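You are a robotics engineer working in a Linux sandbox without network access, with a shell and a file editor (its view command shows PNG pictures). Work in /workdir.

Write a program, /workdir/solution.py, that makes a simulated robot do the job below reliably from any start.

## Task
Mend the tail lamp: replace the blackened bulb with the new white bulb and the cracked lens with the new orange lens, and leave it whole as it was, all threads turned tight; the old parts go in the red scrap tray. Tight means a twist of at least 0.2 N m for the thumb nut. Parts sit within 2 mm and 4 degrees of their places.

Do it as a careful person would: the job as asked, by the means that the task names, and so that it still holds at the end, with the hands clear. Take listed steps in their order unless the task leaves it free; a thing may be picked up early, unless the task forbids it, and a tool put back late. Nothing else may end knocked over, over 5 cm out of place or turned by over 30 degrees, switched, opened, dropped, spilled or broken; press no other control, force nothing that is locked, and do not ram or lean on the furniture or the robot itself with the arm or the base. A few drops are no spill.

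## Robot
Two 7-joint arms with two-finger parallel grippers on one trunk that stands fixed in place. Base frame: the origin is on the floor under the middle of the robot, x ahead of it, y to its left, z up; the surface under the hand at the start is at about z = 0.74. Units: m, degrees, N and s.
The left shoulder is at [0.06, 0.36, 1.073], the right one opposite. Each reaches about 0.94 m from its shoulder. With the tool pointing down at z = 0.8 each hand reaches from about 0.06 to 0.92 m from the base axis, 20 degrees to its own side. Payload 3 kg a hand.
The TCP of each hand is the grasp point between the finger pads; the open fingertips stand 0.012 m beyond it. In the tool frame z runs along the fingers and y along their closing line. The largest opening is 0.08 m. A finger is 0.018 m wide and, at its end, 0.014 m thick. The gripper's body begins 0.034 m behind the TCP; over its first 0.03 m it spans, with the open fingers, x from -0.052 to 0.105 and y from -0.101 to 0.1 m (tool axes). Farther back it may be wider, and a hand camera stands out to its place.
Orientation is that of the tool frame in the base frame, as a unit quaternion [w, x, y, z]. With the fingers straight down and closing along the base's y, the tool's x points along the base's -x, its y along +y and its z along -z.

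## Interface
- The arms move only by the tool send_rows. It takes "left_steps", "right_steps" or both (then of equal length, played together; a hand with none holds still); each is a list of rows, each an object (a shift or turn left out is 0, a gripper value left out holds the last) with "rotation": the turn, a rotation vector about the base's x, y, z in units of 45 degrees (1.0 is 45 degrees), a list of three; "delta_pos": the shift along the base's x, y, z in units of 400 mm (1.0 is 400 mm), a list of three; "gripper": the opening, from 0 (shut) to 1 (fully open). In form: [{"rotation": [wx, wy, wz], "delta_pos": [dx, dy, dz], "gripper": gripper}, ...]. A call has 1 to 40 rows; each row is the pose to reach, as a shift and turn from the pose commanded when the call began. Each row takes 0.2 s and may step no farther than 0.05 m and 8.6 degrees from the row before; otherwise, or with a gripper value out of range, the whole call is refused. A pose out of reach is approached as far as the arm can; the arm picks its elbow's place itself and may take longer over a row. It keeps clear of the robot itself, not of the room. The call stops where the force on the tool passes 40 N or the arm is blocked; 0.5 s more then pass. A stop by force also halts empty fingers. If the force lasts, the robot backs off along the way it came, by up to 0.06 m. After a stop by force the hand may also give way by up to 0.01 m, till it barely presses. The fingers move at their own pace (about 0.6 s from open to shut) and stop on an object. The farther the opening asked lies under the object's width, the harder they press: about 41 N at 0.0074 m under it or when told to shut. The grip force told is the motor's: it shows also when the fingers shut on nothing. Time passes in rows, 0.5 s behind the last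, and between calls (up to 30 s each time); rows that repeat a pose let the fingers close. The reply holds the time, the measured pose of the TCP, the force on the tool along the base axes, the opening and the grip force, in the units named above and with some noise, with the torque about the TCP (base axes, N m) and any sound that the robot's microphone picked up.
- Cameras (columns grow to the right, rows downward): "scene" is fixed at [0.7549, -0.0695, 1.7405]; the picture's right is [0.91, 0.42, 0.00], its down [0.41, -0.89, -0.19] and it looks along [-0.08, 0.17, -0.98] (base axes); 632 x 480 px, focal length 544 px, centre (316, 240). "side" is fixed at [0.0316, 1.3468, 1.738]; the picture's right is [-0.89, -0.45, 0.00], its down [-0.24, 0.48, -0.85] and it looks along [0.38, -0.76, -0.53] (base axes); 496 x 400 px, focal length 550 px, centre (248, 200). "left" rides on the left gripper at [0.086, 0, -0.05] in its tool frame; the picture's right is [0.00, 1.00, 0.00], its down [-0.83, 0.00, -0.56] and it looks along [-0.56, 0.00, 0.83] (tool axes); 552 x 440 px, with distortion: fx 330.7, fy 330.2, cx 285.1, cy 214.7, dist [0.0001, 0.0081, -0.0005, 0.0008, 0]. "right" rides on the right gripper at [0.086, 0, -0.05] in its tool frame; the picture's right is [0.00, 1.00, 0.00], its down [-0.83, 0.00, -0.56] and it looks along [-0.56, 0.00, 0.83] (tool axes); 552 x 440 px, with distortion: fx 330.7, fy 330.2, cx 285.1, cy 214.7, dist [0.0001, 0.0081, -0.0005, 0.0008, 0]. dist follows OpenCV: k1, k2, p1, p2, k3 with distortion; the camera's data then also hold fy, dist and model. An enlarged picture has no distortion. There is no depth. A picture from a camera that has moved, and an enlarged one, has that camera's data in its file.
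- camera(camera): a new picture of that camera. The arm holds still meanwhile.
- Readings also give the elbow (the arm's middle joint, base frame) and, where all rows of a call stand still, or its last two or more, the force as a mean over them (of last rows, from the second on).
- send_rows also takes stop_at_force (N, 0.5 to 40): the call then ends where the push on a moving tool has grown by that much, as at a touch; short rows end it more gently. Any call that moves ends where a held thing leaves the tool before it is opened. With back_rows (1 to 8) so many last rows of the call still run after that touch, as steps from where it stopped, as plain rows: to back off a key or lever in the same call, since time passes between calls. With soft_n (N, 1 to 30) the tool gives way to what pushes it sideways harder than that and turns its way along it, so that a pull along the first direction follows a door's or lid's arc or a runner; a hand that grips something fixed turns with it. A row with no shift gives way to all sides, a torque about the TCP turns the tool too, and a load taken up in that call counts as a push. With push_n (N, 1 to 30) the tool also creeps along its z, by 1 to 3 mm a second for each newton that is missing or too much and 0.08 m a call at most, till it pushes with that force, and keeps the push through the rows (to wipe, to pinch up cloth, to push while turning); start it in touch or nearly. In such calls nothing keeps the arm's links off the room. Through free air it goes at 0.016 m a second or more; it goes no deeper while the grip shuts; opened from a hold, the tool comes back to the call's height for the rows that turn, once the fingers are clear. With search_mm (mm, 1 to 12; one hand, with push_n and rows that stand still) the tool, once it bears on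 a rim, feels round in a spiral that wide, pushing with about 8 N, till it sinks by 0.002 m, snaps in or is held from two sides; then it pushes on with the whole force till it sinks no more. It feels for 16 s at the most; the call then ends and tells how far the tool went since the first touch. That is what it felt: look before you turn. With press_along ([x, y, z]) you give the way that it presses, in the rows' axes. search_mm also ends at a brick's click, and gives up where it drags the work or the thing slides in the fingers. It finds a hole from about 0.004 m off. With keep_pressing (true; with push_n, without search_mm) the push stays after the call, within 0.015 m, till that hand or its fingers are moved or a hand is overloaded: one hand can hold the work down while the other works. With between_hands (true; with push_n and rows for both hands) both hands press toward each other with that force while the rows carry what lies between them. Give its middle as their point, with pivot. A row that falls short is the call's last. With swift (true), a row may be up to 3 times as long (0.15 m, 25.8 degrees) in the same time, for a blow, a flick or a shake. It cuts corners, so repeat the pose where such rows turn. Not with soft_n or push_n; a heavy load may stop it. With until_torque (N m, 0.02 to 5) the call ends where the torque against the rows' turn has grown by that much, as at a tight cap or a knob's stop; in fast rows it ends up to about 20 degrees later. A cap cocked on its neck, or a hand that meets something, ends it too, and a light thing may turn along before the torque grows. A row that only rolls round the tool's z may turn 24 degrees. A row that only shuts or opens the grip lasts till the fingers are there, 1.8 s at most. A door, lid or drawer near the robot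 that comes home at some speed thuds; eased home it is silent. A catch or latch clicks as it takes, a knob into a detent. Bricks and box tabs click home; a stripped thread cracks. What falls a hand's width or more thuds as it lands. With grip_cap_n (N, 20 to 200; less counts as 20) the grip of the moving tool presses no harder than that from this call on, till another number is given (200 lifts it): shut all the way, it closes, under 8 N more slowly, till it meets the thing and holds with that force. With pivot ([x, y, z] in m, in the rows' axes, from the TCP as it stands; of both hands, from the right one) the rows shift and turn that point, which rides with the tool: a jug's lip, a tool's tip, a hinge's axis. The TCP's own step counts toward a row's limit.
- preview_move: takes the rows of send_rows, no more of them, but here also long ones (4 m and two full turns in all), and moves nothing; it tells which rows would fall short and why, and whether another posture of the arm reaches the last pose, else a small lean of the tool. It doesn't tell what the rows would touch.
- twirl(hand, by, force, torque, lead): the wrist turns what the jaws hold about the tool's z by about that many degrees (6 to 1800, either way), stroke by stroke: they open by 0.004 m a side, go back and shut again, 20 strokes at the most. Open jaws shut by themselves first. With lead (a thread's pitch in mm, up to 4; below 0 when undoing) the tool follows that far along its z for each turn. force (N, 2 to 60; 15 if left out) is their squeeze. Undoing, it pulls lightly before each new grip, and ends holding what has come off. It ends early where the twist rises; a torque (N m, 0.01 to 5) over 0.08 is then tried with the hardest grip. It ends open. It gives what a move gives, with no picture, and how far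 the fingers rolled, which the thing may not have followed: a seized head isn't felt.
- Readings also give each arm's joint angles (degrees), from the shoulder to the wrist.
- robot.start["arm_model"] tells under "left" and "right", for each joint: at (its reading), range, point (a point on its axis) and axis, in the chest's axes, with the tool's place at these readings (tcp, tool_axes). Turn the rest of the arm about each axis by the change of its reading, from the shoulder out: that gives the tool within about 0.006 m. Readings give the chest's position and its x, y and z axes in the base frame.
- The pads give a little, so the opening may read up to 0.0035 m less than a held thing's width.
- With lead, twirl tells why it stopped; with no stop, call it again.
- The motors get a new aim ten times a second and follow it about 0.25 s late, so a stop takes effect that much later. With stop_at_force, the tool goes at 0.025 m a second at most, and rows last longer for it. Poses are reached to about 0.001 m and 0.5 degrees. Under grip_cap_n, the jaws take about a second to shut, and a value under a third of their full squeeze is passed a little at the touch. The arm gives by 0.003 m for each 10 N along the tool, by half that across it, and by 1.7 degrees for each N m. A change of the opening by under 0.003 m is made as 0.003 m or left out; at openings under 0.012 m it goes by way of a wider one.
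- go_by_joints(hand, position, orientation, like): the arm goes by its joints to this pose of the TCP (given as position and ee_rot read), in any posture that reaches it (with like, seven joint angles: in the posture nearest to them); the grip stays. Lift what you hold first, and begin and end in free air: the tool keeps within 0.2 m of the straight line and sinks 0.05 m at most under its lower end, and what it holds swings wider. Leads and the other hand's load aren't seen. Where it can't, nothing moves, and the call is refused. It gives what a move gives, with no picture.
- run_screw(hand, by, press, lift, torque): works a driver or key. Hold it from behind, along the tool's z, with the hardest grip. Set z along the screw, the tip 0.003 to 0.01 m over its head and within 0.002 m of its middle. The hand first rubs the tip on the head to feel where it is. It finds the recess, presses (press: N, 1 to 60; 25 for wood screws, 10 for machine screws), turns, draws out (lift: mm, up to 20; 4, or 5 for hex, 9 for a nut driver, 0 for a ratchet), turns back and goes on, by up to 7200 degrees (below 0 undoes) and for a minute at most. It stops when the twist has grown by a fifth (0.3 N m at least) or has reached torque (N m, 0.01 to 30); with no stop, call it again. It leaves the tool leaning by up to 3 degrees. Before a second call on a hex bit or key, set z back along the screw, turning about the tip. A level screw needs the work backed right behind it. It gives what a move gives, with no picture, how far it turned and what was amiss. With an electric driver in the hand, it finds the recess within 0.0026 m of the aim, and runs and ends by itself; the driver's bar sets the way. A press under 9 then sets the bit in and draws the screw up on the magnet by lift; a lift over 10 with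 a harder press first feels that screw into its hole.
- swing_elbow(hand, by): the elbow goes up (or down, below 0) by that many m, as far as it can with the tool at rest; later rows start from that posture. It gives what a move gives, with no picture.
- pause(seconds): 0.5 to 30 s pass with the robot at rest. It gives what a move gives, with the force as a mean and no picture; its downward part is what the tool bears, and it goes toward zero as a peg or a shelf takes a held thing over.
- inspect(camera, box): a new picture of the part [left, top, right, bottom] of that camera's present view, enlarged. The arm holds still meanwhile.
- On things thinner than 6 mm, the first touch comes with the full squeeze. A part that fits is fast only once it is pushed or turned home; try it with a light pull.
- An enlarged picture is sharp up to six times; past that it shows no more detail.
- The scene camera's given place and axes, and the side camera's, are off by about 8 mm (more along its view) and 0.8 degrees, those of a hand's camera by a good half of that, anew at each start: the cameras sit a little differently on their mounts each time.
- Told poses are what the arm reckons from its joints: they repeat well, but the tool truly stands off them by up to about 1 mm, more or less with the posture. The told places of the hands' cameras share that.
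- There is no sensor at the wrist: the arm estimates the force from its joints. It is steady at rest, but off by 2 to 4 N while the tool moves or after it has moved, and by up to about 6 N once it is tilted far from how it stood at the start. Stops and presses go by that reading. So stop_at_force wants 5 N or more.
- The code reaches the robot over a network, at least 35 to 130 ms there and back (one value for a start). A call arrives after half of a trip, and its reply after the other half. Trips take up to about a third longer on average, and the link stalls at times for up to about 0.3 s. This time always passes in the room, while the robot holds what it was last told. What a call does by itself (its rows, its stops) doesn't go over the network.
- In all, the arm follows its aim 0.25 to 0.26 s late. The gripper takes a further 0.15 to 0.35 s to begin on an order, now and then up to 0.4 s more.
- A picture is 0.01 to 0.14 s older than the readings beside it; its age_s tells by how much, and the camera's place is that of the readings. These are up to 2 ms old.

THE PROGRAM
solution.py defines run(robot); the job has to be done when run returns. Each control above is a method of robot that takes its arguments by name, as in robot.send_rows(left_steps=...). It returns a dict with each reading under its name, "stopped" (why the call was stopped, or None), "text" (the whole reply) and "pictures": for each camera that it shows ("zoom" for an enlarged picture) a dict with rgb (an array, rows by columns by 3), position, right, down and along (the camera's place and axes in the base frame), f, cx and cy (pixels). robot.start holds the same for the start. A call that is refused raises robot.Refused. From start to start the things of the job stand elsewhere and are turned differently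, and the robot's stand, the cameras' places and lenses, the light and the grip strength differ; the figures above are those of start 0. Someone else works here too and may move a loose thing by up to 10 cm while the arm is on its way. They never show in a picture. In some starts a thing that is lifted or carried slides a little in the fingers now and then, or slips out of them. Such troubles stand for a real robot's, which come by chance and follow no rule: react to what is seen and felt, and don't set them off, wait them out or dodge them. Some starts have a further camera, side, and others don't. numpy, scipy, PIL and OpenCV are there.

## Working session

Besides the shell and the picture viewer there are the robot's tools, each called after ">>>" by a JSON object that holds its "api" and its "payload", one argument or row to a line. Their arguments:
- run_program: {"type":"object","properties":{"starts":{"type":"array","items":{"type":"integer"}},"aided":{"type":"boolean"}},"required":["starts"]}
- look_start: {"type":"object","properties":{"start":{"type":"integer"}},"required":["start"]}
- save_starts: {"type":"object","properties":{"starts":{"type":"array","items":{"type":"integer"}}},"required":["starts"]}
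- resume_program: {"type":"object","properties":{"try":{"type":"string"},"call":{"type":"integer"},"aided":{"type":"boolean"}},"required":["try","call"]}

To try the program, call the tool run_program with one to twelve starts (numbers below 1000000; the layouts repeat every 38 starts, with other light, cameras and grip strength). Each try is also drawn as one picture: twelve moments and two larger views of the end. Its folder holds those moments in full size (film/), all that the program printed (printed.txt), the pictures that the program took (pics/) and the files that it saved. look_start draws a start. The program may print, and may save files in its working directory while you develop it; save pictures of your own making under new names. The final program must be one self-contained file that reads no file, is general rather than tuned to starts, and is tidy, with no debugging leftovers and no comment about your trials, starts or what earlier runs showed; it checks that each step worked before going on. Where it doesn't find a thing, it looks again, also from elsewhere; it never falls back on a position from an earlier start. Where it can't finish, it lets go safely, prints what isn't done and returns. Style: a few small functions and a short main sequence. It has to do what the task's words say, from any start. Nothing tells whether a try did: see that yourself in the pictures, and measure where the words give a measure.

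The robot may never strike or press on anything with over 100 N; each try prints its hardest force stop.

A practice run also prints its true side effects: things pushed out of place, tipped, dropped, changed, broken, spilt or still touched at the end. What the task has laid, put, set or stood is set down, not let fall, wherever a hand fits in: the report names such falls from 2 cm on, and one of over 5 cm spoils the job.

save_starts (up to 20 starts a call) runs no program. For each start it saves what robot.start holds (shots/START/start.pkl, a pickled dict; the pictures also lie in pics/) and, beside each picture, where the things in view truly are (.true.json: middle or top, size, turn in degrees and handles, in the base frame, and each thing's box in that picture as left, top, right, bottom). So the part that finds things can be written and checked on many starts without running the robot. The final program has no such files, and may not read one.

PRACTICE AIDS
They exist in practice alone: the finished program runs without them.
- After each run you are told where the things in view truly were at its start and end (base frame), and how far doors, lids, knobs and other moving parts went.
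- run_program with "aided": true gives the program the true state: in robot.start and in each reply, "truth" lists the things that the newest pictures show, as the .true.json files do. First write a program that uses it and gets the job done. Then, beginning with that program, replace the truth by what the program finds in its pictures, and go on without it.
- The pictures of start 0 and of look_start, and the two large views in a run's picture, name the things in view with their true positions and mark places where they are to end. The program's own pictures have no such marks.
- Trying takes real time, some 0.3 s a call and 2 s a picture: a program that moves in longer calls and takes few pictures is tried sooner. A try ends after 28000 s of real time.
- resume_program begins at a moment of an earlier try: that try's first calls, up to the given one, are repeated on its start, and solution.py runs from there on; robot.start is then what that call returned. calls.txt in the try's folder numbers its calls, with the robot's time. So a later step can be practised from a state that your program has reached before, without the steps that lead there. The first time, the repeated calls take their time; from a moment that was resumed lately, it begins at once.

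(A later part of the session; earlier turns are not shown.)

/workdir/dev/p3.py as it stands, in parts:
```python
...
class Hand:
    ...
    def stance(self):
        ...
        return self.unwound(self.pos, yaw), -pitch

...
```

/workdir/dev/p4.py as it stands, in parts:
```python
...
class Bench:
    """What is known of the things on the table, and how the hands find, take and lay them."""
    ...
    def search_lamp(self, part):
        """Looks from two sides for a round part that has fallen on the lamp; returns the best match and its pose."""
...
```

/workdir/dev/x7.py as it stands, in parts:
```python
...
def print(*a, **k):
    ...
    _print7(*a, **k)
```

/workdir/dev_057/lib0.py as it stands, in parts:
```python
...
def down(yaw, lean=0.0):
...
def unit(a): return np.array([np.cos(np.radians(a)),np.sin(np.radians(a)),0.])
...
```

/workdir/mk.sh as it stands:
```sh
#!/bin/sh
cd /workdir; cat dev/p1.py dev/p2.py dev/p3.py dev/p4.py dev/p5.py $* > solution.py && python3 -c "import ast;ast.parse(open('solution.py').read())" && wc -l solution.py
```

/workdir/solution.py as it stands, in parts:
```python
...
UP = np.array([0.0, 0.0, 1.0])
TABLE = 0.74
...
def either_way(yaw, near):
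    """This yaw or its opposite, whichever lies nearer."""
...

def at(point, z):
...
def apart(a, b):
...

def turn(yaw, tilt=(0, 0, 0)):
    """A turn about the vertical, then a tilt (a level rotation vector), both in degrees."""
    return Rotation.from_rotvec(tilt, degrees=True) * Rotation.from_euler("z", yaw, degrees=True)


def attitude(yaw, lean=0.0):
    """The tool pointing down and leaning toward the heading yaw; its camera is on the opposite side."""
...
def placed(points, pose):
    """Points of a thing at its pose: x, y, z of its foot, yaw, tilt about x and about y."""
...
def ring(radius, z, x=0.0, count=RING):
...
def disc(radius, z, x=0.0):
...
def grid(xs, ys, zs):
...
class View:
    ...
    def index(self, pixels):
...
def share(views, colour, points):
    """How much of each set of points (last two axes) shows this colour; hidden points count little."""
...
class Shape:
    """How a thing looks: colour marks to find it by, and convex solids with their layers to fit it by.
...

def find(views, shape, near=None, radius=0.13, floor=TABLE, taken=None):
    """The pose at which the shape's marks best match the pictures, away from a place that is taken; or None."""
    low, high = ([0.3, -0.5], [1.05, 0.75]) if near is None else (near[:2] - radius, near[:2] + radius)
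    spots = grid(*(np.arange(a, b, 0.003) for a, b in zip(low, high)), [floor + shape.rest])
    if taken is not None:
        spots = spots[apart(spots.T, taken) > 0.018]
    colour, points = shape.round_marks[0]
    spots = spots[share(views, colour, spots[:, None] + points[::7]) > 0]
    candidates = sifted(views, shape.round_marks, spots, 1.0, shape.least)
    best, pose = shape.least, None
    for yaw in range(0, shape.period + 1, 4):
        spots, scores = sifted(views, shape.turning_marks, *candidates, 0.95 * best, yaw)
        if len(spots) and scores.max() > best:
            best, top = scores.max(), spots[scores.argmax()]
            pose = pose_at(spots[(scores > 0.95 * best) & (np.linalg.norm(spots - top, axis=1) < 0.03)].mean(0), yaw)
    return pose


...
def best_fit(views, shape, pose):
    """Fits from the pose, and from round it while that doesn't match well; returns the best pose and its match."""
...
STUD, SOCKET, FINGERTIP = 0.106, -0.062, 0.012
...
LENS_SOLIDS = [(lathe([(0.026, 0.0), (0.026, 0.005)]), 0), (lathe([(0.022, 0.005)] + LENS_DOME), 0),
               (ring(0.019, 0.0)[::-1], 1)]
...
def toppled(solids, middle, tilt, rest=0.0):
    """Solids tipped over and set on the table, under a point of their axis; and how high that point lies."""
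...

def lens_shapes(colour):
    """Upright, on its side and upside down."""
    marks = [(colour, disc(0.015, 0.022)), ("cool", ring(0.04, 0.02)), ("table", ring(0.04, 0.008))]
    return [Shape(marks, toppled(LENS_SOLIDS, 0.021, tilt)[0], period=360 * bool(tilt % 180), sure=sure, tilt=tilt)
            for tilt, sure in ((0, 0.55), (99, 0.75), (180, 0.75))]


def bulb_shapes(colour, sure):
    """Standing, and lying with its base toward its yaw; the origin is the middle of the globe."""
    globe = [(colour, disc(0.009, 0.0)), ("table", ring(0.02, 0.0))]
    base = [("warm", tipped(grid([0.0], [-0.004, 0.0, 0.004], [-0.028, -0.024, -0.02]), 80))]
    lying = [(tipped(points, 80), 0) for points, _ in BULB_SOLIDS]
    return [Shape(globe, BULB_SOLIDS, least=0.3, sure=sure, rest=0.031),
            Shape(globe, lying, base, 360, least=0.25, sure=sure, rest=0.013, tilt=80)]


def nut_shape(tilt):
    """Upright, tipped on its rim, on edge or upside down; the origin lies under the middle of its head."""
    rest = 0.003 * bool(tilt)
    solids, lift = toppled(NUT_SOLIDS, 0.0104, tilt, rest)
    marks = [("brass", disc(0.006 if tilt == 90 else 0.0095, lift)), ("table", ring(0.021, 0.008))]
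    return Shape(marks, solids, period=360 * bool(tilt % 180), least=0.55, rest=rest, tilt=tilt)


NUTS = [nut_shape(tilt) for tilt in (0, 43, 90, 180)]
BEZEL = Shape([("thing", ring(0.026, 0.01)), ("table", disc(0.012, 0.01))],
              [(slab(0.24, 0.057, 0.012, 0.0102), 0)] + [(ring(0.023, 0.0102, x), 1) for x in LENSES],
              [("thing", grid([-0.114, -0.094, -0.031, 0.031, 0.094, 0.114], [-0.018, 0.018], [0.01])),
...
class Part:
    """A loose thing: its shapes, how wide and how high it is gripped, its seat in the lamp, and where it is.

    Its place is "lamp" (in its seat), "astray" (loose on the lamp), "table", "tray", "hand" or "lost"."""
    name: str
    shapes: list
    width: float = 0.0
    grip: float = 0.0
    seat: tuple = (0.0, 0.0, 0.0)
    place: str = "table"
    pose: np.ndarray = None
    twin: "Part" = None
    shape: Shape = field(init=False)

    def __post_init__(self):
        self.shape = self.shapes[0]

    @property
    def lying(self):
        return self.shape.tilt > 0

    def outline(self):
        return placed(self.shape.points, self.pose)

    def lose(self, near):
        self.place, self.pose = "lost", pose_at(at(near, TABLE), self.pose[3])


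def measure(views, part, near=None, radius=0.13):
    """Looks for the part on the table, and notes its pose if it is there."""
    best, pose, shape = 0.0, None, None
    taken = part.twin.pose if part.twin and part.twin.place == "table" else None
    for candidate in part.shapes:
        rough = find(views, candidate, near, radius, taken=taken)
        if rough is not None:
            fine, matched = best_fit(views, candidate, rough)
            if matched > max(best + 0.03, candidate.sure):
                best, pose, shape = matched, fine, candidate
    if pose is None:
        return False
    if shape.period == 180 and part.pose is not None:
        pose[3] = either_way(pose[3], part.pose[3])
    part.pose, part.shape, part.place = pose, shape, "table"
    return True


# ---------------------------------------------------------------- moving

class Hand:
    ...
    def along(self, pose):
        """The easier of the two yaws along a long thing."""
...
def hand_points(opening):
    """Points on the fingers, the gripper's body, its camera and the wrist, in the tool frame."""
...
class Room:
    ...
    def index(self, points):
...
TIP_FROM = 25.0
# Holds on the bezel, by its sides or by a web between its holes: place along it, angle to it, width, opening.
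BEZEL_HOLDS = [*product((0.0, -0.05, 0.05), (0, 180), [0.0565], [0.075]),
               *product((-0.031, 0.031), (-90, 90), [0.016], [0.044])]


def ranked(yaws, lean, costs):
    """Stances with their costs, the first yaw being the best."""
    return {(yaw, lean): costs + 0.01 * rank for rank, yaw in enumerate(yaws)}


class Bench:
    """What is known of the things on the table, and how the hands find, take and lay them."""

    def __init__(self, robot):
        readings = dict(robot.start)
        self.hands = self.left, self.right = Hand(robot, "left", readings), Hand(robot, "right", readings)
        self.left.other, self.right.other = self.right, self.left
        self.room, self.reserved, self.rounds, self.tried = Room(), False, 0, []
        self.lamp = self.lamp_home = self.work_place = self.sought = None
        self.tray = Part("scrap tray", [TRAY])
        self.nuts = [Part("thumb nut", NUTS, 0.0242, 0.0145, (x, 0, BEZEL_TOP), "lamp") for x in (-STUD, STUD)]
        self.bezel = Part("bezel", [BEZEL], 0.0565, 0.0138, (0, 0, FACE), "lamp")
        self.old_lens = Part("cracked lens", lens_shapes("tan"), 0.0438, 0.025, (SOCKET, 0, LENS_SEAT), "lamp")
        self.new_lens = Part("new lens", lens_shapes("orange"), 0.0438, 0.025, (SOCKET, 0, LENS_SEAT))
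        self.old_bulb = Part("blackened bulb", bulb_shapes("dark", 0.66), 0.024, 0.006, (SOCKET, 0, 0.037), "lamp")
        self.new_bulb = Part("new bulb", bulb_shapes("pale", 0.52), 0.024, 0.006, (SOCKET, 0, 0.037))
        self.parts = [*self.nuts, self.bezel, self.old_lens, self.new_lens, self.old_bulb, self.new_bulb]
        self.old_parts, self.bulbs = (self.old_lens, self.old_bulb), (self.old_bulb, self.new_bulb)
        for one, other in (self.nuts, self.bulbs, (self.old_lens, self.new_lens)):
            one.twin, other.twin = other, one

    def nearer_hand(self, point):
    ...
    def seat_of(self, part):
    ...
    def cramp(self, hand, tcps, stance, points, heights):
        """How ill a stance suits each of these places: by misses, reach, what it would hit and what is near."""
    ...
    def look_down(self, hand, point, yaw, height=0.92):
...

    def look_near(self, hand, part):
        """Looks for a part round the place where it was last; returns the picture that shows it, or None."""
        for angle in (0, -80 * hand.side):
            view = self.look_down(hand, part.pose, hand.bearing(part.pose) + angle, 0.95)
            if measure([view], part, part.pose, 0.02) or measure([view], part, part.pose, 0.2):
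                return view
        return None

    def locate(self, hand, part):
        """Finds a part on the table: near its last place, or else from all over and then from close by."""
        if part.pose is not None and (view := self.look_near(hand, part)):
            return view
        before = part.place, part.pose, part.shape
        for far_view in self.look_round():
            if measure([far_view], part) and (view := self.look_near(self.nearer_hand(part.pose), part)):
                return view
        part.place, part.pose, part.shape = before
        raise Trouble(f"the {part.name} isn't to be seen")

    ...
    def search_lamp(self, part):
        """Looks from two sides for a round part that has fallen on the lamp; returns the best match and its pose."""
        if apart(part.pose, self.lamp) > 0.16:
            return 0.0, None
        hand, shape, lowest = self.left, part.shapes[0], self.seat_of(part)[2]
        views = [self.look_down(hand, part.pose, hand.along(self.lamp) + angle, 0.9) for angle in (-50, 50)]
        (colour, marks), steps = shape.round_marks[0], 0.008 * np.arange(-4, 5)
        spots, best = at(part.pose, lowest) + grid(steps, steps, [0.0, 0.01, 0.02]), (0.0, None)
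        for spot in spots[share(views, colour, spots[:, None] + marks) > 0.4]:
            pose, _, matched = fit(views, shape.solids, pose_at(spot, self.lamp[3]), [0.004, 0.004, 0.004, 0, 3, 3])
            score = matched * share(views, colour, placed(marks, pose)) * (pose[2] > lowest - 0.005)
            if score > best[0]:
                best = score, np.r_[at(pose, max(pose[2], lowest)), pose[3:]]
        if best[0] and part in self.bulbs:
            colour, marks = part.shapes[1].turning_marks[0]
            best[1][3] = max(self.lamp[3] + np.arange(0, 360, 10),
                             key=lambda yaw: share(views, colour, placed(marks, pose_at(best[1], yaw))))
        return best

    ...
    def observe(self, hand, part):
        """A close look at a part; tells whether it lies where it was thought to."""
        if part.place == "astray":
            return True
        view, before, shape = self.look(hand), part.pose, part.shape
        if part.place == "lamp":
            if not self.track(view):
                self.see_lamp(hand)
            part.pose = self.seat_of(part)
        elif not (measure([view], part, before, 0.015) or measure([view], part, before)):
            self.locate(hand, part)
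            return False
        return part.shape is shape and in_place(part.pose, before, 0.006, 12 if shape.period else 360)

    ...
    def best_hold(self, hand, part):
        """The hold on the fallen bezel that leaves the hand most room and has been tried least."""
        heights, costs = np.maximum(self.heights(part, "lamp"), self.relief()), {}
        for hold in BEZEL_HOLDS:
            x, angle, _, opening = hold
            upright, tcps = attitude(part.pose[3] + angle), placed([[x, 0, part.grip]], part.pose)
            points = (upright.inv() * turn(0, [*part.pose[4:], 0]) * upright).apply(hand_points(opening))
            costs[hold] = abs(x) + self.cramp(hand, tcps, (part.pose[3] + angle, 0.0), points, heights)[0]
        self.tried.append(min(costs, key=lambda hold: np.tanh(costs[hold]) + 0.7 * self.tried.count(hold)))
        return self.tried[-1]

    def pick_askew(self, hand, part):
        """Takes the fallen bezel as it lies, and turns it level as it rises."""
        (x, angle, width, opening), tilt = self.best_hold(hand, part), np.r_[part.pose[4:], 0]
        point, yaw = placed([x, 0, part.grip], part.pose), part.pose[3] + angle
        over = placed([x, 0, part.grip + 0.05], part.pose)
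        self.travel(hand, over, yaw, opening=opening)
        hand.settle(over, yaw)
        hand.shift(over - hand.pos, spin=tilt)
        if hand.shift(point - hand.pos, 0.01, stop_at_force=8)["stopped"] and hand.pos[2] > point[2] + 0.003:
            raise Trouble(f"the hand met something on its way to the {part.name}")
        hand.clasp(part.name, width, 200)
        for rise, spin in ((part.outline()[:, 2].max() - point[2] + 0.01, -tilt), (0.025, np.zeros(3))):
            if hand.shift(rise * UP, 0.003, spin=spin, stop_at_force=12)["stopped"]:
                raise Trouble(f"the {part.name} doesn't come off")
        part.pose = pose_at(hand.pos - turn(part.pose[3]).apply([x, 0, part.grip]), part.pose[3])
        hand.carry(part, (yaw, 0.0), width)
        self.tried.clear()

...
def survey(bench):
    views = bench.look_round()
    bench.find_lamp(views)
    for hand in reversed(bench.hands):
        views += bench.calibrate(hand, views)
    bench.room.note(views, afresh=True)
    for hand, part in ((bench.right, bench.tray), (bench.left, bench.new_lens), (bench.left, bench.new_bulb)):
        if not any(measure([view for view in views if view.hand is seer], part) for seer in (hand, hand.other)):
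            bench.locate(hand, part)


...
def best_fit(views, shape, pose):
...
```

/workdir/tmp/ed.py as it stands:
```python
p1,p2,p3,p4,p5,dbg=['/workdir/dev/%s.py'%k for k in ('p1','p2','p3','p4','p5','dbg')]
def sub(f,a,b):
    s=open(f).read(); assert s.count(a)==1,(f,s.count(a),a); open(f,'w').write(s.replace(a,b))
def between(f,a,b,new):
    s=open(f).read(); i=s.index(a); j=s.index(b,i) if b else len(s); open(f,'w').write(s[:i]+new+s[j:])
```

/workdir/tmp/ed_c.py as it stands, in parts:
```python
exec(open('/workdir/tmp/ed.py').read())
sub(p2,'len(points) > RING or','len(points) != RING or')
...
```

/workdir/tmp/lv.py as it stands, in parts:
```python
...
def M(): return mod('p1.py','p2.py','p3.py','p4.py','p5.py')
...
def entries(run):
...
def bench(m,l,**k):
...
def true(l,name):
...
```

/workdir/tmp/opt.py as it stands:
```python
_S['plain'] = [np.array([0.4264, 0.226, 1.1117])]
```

```bash
cd /workdir && cp -r dev dev_058 && cat tmp/off.py | head -12 && python3 - <<'EOF'
exec(open('/workdir/tmp/ed.py').read())
# other parts' places are taken
sub(p2, '''floor=TABLE, taken=None):
    """The pose at which the shape's marks best match the pictures, away from a place that is taken; or None."""''', '''floor=TABLE, taken=()):
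    """The pose at which the shape's marks best match the pictures, away from places that are taken; or None."""''')
sub(p2, '''    if taken is not None:
        spots = spots[apart(spots.T, taken) > 0.018]
    colour, points = shape.round_marks[0]
    spots = spots[share(views, colour, spots[:, None] + points[::7]) > 0]
''', '''    colour, points = shape.round_marks[0]
    spots = away_from(spots[share(views, colour, spots[:, None] + points[::7]) > 0], taken, 0.018)
''')
sub(p1, '''def turn(yaw, tilt''', '''def away_from(spots, places, distance):
    for place in places:
        spots = spots[apart(spots.T, place) > distance]
    return spots


def turn(yaw, tilt''')
s = open(p3).read(); i = s.index("def measure(views"); j = s.index("# ---------------------------------------------------------------- moving")
open(p3, 'w').write(s[:i] + s[j:])
sub(p3, '''    twin: "Part" = None\n''', '')
sub(p4, '''        for one, other in (self.nuts, self.bulbs, (self.old_lens, self.new_lens)):
            one.twin, other.twin = other, one
''', '')
sub(p4, '''    def look_near(self, hand, part):
''', '''    def measure(self, views, part, near=None, radius=0.13):
        """Looks for the part on the table, and notes its pose if it is there."""
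        best, pose, shape = 0.0, None, None
        taken = [other.pose for other in self.parts
                 if other is not part and other.place == "table" and other.pose is not None]
        for candidate in part.shapes:
            rough = find(views, candidate, near, radius, taken=taken)
            if rough is not None:
                fine, matched = best_fit(views, candidate, rough)
                if matched > max(best + 0.03, candidate.sure):
                    best, pose, shape = matched, fine, candidate
        if pose is None:
            return False
        if shape.period == 180 and part.pose is not None:
            pose[3] = either_way(pose[3], part.pose[3])
        part.pose, part.shape, part.place = pose, shape, "table"
        return True

    def look_near(self, hand, part):
''')
sub(p4, "if measure([view], part, part.pose, 0.02) or measure([view], part, part.pose, 0.2):", "if self.measure([view], part, part.pose, 0.02) or self.measure([view], part, part.pose, 0.2):")
sub(p4, "if measure([far_view], part) and", "if self.measure([far_view], part) and")
sub(p4, "elif not (measure([view], part, before, 0.015) or measure([view], part, before)):", "elif not (self.measure([view], part, before, 0.015) or self.measure([view], part, before)):")
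sub(p5, "        if not any(measure([view for view in views if view.hand is seer], part) for seer in (hand, hand.other)):",
 "        if not any(bench.measure([view for view in views if view.hand is own], part) for own in (hand, hand.other)):")
between(p3, "def lens_shapes(colour):", "def bulb_shapes", '''def lens_shape(colour, tilt):
    """Upright, on its side or upside down."""
    body = ring(0.0225, 0.04) if tilt == 180 else disc(0.015, 0.022)
    marks = [(colour, body), ("cool", ring(0.04, 0.02)), ("table", ring(0.04, 0.008))]
    return Shape(marks, toppled(LENS_SOLIDS, 0.021, tilt)[0], period=360 * bool(tilt % 180), least=0.3,
                 sure=0.75 if tilt else 0.55, tilt=tilt)


''')
sub(p3, '''NUTS = [nut_shape(tilt) for tilt in (0, 43, 90, 180)]
''', '''NUTS = [nut_shape(tilt) for tilt in (0, 43, 90, 180)]
OLD_LENS, NEW_LENS = ([lens_shape(colour, tilt) for tilt in (0, 99, 180)] for colour in ("tan", "orange"))
''')
sub(p3, "least=0.55, rest=rest", "least=0.4, rest=rest")
sub(p4, 'lens_shapes("tan")', 'OLD_LENS'); sub(p4, 'lens_shapes("orange")', 'NEW_LENS')
# the whole face of the lamp is searched
sub(p4, '''        if apart(part.pose, self.lamp) > 0.16:
            return 0.0, None
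        hand, shape, lowest = self.left, part.shapes[0], self.seat_of(part)[2]
        views = [self.look_down(hand, part.pose, hand.along(self.lamp) + angle, 0.9) for angle in (-50, 50)]
        (colour, marks), steps = shape.round_marks[0], 0.008 * np.arange(-4, 5)
        spots, best = at(part.pose, lowest) + grid(steps, steps, [0.0, 0.01, 0.02]), (0.0, None)
''', '''        hand, shape, lowest, best = self.left, part.shapes[0], self.seat_of(part)[2], (0.0, None)
        filled = [other.seat[0] for other in (*self.nuts, self.old_lens, self.new_lens) if other.place == "lamp"]
        face = grid(0.008 * np.arange(-15, 16), 0.008 * np.arange(-3, 4), part.seat[2] + 0.01 * np.arange(3))
        spots = placed(away_from(face, [(x, 0) for x in (0, -SOCKET, *filled)], 0.024), self.lamp)
        spots, (colour, marks) = spots[apart(spots.T, part.pose) < 0.11], shape.round_marks[0]
        if not len(spots):
            return best
        views = [self.look_down(hand, spots.mean(0), hand.along(self.lamp) + angle, 0.9) for angle in (-50, 50)]
''')
# an upright hold on the fallen bezel
sub(p4, '''# Holds on the bezel, by its sides or by a web between its holes: place along it, angle to it, width, opening.
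BEZEL_HOLDS = [*product((0.0, -0.05, 0.05), (0, 180), [0.0565], [0.075]),
               *product((-0.031, 0.031), (-90, 90), [0.016], [0.044])]
''', '''# Holds on the bezel, by its sides or by a web between its holes:
# place along it, angle to it, width, opening, and whether the tool stays upright.
BEZEL_HOLDS = [*product((0.0, -0.05, 0.05), (0, 180), [0.0565], [0.075], (False, True)),
               *product((-0.031, 0.031), (-90, 90), [0.016], [0.044], [False])]


def hold_at(part, x, upright):
    """The TCP's place and the tool's tilt for a hold on the fallen bezel; upright, it goes down to the lower edge."""
    if not upright:
        return placed([x, 0, part.grip], part.pose), np.r_[part.pose[4:], 0]
    sides = placed(grid([x], [-part.width / 2, part.width / 2], [0.0]), part.pose)
    return at(sides.mean(0), sides[:, 2].min() + part.grip), np.zeros(3)
''')
between(p4, "        for hold in BEZEL_HOLDS:", "        self.tried.append(", '''        for hold in BEZEL_HOLDS:
            x, angle, _, opening, upright = hold
            (point, tilt), yaw = hold_at(part, x, upright), part.pose[3] + angle
            points = (attitude(yaw).inv() * turn(0, tilt) * attitude(yaw)).apply(hand_points(opening))
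            costs[hold] = (abs(x) + upright * (0.06 + (np.hypot(*part.pose[4:]) > 25))
                           + self.cramp(hand, point[None], (yaw, 0.0), points, heights)[0])
''')
sub(p4, '''        (x, angle, width, opening), tilt = self.best_hold(hand, part), np.r_[part.pose[4:], 0]
        point, yaw = placed([x, 0, part.grip], part.pose), part.pose[3] + angle
        over = placed([x, 0, part.grip + 0.05], part.pose)
''', '''        x, angle, width, opening, upright = self.best_hold(hand, part)
        (point, tilt), yaw = hold_at(part, x, upright), part.pose[3] + angle
        over = point + turn(0, tilt).apply(0.05 * UP)
''')
EOF
./mk.sh; awk 'length>120' solution.py; grep -n "twin\|[^.]measure(" solution.py
```

```text
import sys; sys.path.insert(0,'/workdir/tmp')
from ds import *
np.set_printoptions(precision=4,suppress=True,linewidth=200)
class FH:
    def __init__(s): s.gain=None; s.mount=np.zeros(6)
    def load_solids(s): return []
def views(M,s,run='017',mounts=None):
    log,T=load(s,run); H={'left':FH(),'right':FH()}
    for l in log:
        h=H[l['hand']]
        if mounts: h.mount=np.array(mounts[l['hand']])
        h.rot=Rot.from_quat(l['quat']); h.pos=np.array(l['pos']); h.opening=l['w']
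1597 solution.py
905:    def measure(self, views, part, near=None, radius=0.13):
```

```bash
cd /workdir && grep -n "def mod" -A8 tmp/ds.py | head -14; cat > tmp/t_sl.py <<'EOF'
import sys,re,time,glob,os; sys.path.insert(0,'tmp')
from lv import *
from multiprocessing import Pool
TN={'new lens':'orange lens','new bulb':'white bulb'}
def one(s):
    m=M(); out=[]
    if not os.path.exists('runs/%s/log.txt'%s): return out
    txt=open('runs/%s/log.txt'%s).read()
    ev=re.findall(r'SEARCHED search_lamp (\w+ \w+) ([\d.]+).*#(\d+)',txt)
    if not ev: return out
    try: L=entries(s)
    except Exception: return out
    seen=set()
    for name,old,n in ev:
        n=int(n); ls=[l for l in L if n-4<=l['n']<=n][-2:]
        if len(ls)<2 or any(l['hand']!='left' for l in ls): continue
        bs=[bench(m,l) for l in ls]; b=bs[0][0]; vs=iter([x[2] for x in bs])
        parts=[p for p in b.parts if p.name==name and p.place=='lost']
        if not parts: continue
        part=parts[0]
        t=[x for l in ls for x in true(l,TN.get(name,name))]
        if not t: continue
        t=min(t,key=lambda x:m.apart(x['centre'],part.pose))
        key=tuple(np.round(t['centre'],2))
        if key in seen: continue
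        seen.add(key)
        b.look_down=lambda *a,**k: next(vs)
        t0=time.time(); r=b.search_lamp(part)
        loc=m.turn(-b.lamp[3]).apply(np.array(t['centre'])-b.lamp[:3])
        on=abs(loc[0])<0.125 and abs(loc[1])<0.034 and loc[2]>0.025
        out.append('%s %d %-14s %s old %s new %.2f err %s true %s tilt %d  %.1fs'%(s,n,name,'ON ' if on else 'off',old,r[0],None if r[1] is None else round(1000*m.apart(r[1],t['centre'])),np.round(loc*1000),t['tilt'],time.time()-t0))
    return out
runs=[x.split('/')[-1] for p in sys.argv[1:] for x in sorted(glob.glob('runs/%s_*'%p))]
with Pool(2) as P:
    for o in P.map(one,runs):
        if o: print('\n'.join(o))
EOF
time python3 tmp/t_sl.py '05*' '04*' 2>&1 | sort -k5,5 -k3,4 | cut -c1-130
```

```text
058_start2284 277 new bulb       ON  old 0.68 new 0.70 err 7 true [-62. -12.  33.] tilt 58  2.0s
058_start2284 355 new lens       ON  old 0.59 new 0.60 err 1 true [-63.  -2.  42.] tilt 0  0.9s
058_start2281 299 new bulb       off old 0.02 new 0.34 err 35 true [ -5. -47.  11.] tilt 80  0.2s
056_start3005 314 new lens       off old 0.0 new 0.00 err None true [ 59. 217.  20.] tilt 0  0.0s
056_start3005 356 new lens       off old 0.0 new 0.00 err None true [ 38. 181.  24.] tilt 99  0.0s
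056_start3005 396 new lens       off old 0.0 new 0.00 err None true [ 45. 104.  20.] tilt 180  0.0s
056_start3008 708 new lens       off old 0.0 new 0.00 err None true [  -6. -588. -717.] tilt 99  0.0s
056_start3011 274 new lens       off old 0.0 new 0.00 err None true [ 41. 184.  20.] tilt 0  0.0s
056_start3011 305 new lens       off old 0.0 new 0.00 err None true [ 30. 200.  23.] tilt 99  0.0s
056_start3011 449 new lens       off old 0.0 new 0.00 err None true [ 13. 185.  20.] tilt 0  0.0s
056_start3014 758 new lens       off old 0.0 new 0.00 err None true [-60. 161.  20.] tilt 0  0.0s
056_start3014 799 new lens       off old 0.0 new 0.00 err None true [ 76. 215.  20.] tilt 0  0.0s
056_start3014 847 new lens       off old 0.0 new 0.00 err None true [ 40. 239.  20.] tilt 0  0.0s
056_start3023 286 new lens       off old 0.0 new 0.00 err None true [  85. -135.   20.] tilt 180  0.0s
056_start3023 343 new lens       off old 0.0 new 0.00 err None true [-108.  147.   24.] tilt 99  0.0s
058_start2311 426 new lens       off old 0.11 new 0.00 err None true [-185.   -7.   20.] tilt 0  0.0s
048_start2281 112 thumb nut      ON  old 0.92 new 0.91 err 2 true [106.  -0.  52.] tilt 0  0.4s
056_start3005 81 thumb nut      ON  old 0.9 new 0.90 err 1 true [-106.    0.   52.] tilt 0  0.5s
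058_start2284 560 thumb nut      off old 0.08 new 0.00 err None true [156. -22.   7.] tilt 0  0.0s
058_start2296 114 thumb nut      off old 0.07 new 0.00 err None true [ 76. -51.   7.] tilt 0  0.0s
058_start2305 68 thumb nut      off old 0.0 new 0.00 err None true [-137.  -45.    7.] tilt 0  0.0s
058_start2311 498 thumb nut      off old 0.0 new 0.00 err None true [-175.   34.    7.] tilt 0  0.0s
056_start3002 166 cracked lens   off old 0.0 new 0.00 err None true [-31. 127.  20.] tilt 180  0.0s
056_start3002 240 cracked lens   off old 0.39 new 0.00 err None true [-41.  56.  23.] tilt 140  0.0s
056_start3002 312 cracked lens   off old 0.0 new 0.00 err None true [  96.  888. -717.] tilt 99  0.0s
056_start3005 197 cracked lens   off old 0.0 new 0.00 err None true [ 59. 101.  20.] tilt 180  0.0s
056_start3005 238 cracked lens   off old 0.3 new 0.00 err None true [64. 57. 20.] tilt 180  0.0s
056_start3008 149 cracked lens   off old 0.0 new 0.00 err None true [  -3. -658. -720.] tilt 180  0.0s
056_start3011 151 cracked lens   off old 0.0 new 0.00 err None true [-36. 129.  20.] tilt 180  0.0s
056_start3011 202 cracked lens   off old 0.19 new 0.00 err None true [ 9. 76. 20.] tilt 180  0.0s
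056_start3014 155 cracked lens   off old 0.0 new 0.00 err None true [  46. -844. -716.] tilt 99  0.0s
056_start3023 164 cracked lens   off old 0.0 new 0.00 err None true [-59. 185.  20.] tilt 0  0.0s
056_start3023 230 cracked lens   off old 0.13 new 0.00 err None true [-29.  74.  20.] tilt 180  0.0s
058_start2281 168 cracked lens   off old 0.27 new 0.00 err None true [92. 64. 20.] tilt 0  0.0s
058_start2293 175 cracked lens   off old 0.0 new 0.00 err None true [23. 75. 20.] tilt 180  0.0s
058_start2296 205 cracked lens   off old 0.0 new 0.00 err None true [ -18. -170.   20.] tilt 0  0.0s
058_start2308 157 cracked lens   off old 0.23 new 0.13 err 26 true [147.  18.  20.] tilt 180  0.2s
058_start2311 172 cracked lens   off old 0.25 new 0.00 err None true [ 4. 64. 20.] tilt 0  0.0s
058_start2290 220 blackened bulb ON  old 0.0 new 0.63 err 9 true [-57.  17.  36.] tilt 68  0.1s
058_start2299 327 blackened bulb ON  old 0.0 new 0.55 err 10 true [-75.  -5.  33.] tilt 59  0.2s
058_start2302 240 blackened bulb ON  old 0.0 new 0.49 err 11 true [-58.   1.  32.] tilt 81  0.2s
058_start2311 306 blackened bulb ON  old 0.62 new 0.60 err 1 true [-63.   0.  29.] tilt 0  0.2s
058_start2296 283 blackened bulb off old 0.0 new 0.00 err None true [ -30. -142.   11.] tilt 80  0.0s
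058_start2305 257 blackened bulb off old 0.26 new 0.00 err None true [35. 95. 22.] tilt 0  0.0s
real	0m6.696s
user	0m11.790s
sys	0m0.286s
```

```bash
cd /workdir && cat > tmp/t_fp.py <<'EOF'
import sys,re,time,glob,os,types; sys.path.insert(0,'tmp')
from lv import *
from multiprocessing import Pool
TN={'new lens':'orange lens','new bulb':'white bulb'}
def load(d):
    m=types.ModuleType('m'+d); sys.modules[m.__name__]=m
    exec(''.join(open('/workdir/%s/p%d.py'%(d,k)).read() for k in range(1,6)),m.__dict__); return m
def one(s):
    ms=[load('dev_058'),load('dev')]; out=[]
    L=[l for l in entries(s) if l['pos'][2]>0.89 and not l['load'] and l['mount'].any()]
    for l in L[::int(sys.argv[2])]:
        res=[]
        for m in ms:
            b,h,v=bench(m,l); r=[]
            for part in (b.nuts[0],b.old_lens,b.new_lens):
                keep=part.place,part.pose,part.shape
                near=l['pos']+0.055*m.unit(h.stance[0])
                ok=(b.measure if hasattr(b,'measure') else m.measure)([v],part,near,0.2)
                ts=true(l,TN.get(part.name,part.name))
                e=min([m.apart(t['centre'],part.pose) for t in ts if t['centre'][2]<0.768] or [9]) if ok else None
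                r.append('none' if not ok else 'hit' if e<0.008 else 'FALSE(%s %d %s)'%(part.name,part.shape.tilt,np.round(part.pose[:2],2)))
                part.place,part.pose,part.shape=keep
            res.append(r)
        out.append((s,l['n'],res))
    return out
runs=[x.split('/')[-1] for x in sorted(glob.glob('runs/%s_*'%sys.argv[1]))]
import collections; C=collections.Counter()
with Pool(2) as P:
    for o in P.map(one,runs):
        for s,n,(a,b) in o:
            for k in range(3):
                C[k,a[k][:5],b[k][:5]]+=1
                if a[k][:5]!=b[k][:5] and (b[k][0]=='F' or a[k]=='hit'): print(s,n,k,a[k],'->',b[k])
for k in sorted(C): print(k,C[k])
EOF
time timeout 570 python3 tmp/t_fp.py 058 4 2>&1 | tail -50
```

```text
058_start2281 111 0 none -> FALSE(thumb nut 90 [ 0.51 -0.12])
058_start2284 108 1 none -> FALSE(cracked lens 0 [0.68 0.11])
058_start2287 280 1 none -> FALSE(cracked lens 99 [0.64 0.35])
058_start2296 122 1 none -> FALSE(cracked lens 0 [0.65 0.11])
058_start2296 231 0 none -> FALSE(thumb nut 90 [ 0.58 -0.06])
058_start2299 392 1 none -> FALSE(cracked lens 0 [ 0.53 -0.  ])
058_start2308 180 1 hit -> FALSE(cracked lens 0 [ 0.62 -0.14])
058_start2308 244 1 none -> FALSE(cracked lens 0 [ 0.62 -0.14])
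058_start2311 36 0 none -> FALSE(thumb nut 43 [ 0.7  -0.05])
058_start2311 113 1 none -> FALSE(cracked lens 0 [0.68 0.06])
(0, 'FALSE', 'FALSE') 17
(0, 'FALSE', 'hit') 1
(0, 'FALSE', 'none') 1
(0, 'hit', 'hit') 43
(0, 'none', 'FALSE') 3
(0, 'none', 'hit') 11
(0, 'none', 'none') 79
(1, 'FALSE', 'FALSE') 2
(1, 'hit', 'FALSE') 1
(1, 'hit', 'hit') 6
(1, 'none', 'FALSE') 6
(1, 'none', 'hit') 5
(1, 'none', 'none') 135
(2, 'FALSE', 'FALSE') 2
(2, 'hit', 'hit') 33
(2, 'none', 'hit') 2
(2, 'none', 'none') 118
real	1m11.906s
user	2m19.426s
sys	0m0.266s
```

```bash
cd /workdir && cat > tmp/t_fp2.py <<'EOF'
import sys,re,time,glob,os,types; sys.path.insert(0,'tmp')
from lv import *
from multiprocessing import Pool
TN={'new lens':'orange lens','new bulb':'white bulb'}
def one(s):
    m=M(); out=[]
    L=[l for l in entries(s) if l['pos'][2]>0.89 and not l['load'] and l['mount'].any()]
    for l in L[::3]:
        b,h,v=bench(m,l)
        for part in (b.nuts[0],b.old_lens,b.new_lens):
            if part.place in ('lamp','tray'): continue
            near=l['pos']+0.055*m.unit(h.stance[0])
            if b.measure([v],part,near,0.2):
                ts=true(l,TN.get(part.name,part.name))
                e=min([m.apart(t['centre'],part.pose) for t in ts if t['centre'][2]<0.768] or [9])
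                taken=[o.pose for o in b.parts if o is not part and o.place=='table' and o.pose is not None]
                rough=m.find([v],part.shape,near,0.2,taken=taken)
                marks=np.prod([m.share([v],c,p+rough[:3]) for c,p in part.shape.round_marks])
                matched=m.best_fit([v],part.shape,rough)[1]
                loc=m.turn(-b.lamp[3]).apply(part.pose[:3]-b.lamp[:3])
                out.append((part.name,'hit' if e<0.008 else 'near' if e<0.02 else 'FALSE',round(float(marks),2),round(float(matched),2),part.shape.tilt,s[-4:],l['n'],np.round(loc[:2],3).tolist()))
    return out
runs=[x.split('/')[-1] for x in sorted(glob.glob('runs/%s_*'%sys.argv[1]))]
with Pool(2) as P: R=[x for o in P.map(one,runs) for x in o]
for r in sorted(R):
    if r[1]=='FALSE' or r[2]<0.55: print(*r)
import collections; print(collections.Counter(r[:2] for r in R))
EOF
time timeout 570 python3 tmp/t_fp2.py 058 2>&1 | tail -70
```

```text
cracked lens FALSE 0.81 0.98 0 2287 211 [0.128, 0.186]
cracked lens FALSE 0.88 0.96 0 2287 179 [0.05, 0.07]
cracked lens hit 0.34 0.94 180 2308 263 [0.147, 0.018]
cracked lens hit 0.35 1.0 0 2281 208 [0.288, 0.059]
cracked lens hit 0.38 0.92 180 2299 187 [0.156, 0.035]
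cracked lens hit 0.38 1.0 180 2308 178 [0.148, 0.017]
cracked lens hit 0.39 0.94 180 2308 293 [0.147, 0.018]
cracked lens hit 0.41 1.0 180 2308 208 [0.148, 0.017]
cracked lens hit 0.41 1.0 180 2308 339 [0.148, 0.017]
cracked lens near 0.41 0.69 0 2308 244 [0.138, 0.023]
new lens FALSE 0.66 0.9 0 2287 303 [-0.133, -0.113]
new lens FALSE 0.83 1.0 0 2287 282 [-0.133, -0.112]
new lens hit 0.46 0.88 0 2290 336 [-0.185, -0.226]
new lens hit 0.47 0.89 0 2287 79 [-0.136, -0.143]
new lens hit 0.52 0.96 0 2302 298 [-0.411, -0.062]
new lens hit 0.53 0.91 0 2299 375 [0.065, -0.102]
new lens hit 0.53 0.92 0 3018 131 [-0.211, 0.035]
new lens hit 0.53 0.93 0 2299 325 [0.066, -0.103]
new lens near 0.21 0.83 99 2290 268 [-0.252, 0.029]
new lens near 0.47 0.84 99 2290 260 [-0.252, 0.029]
thumb nut FALSE 0.42 0.56 0 2293 299 [-0.506, 0.05]
thumb nut FALSE 0.45 0.7 43 2308 170 [-0.293, 0.02]
thumb nut FALSE 0.49 0.87 0 2287 157 [-0.203, -0.064]
thumb nut FALSE 0.62 0.57 43 2305 101 [0.169, -0.001]
thumb nut FALSE 0.62 0.59 43 2293 83 [0.156, -0.0]
thumb nut FALSE 0.62 0.64 43 2311 82 [0.155, 0.004]
thumb nut FALSE 0.62 0.81 90 2290 322 [-0.236, -0.246]
thumb nut FALSE 0.65 0.58 90 3018 78 [0.166, 0.003]
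thumb nut FALSE 0.65 0.61 43 2302 81 [0.162, -0.001]
thumb nut FALSE 0.66 0.61 90 2287 79 [0.164, -0.001]
thumb nut FALSE 0.69 0.57 43 2281 83 [0.165, -0.001]
thumb nut FALSE 0.94 0.69 90 2281 334 [-0.058, -0.203]
thumb nut FALSE 1.0 0.81 0 2287 458 [-0.166, -0.012]
thumb nut FALSE 1.0 0.89 0 2287 282 [-0.199, -0.034]
thumb nut FALSE 1.0 0.91 0 2287 368 [-0.201, -0.034]
thumb nut hit 0.38 0.86 43 2308 200 [-0.197, 0.018]
thumb nut hit 0.39 0.78 180 2308 345 [0.077, -0.121]
thumb nut hit 0.42 0.65 90 2296 469 [-0.242, 0.034]
thumb nut hit 0.45 0.84 180 2284 396 [0.182, -0.024]
thumb nut hit 0.45 0.84 180 2308 214 [0.077, -0.121]
thumb nut hit 0.52 0.78 0 2296 445 [-0.245, 0.035]
thumb nut hit 0.52 0.84 180 2284 430 [0.184, -0.024]
Counter({('thumb nut', 'hit'): 72, ('new lens', 'hit'): 49, ('cracked lens', 'hit'): 18, ('thumb nut', 'FALSE'): 15, ('thumb nut', 'near'): 4, ('cracked lens', 'FALSE'): 2, ('new lens', 'FALSE'): 2, ('new lens', 'near'): 2, ('cracked lens', 'near'): 2})
real	0m36.766s
user	1m10.446s
sys	0m0.233s
```

```bash
cd /workdir && cat >> dev/x7.py <<'EOF'
_bh = Bench.best_hold
def best_hold(self, hand, part):
    r = _bh(self, hand, part); print('HOLD', r, part.pose); return r
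Bench.best_hold = best_hold
EOF
echo "_S['chance'] = 0.85" > tmp/opt.py && ./mk.sh dev/dbg.py dev/x7.py tmp/opt.py && cp -r dev dev_059
```

```text
1755 solution.py
```

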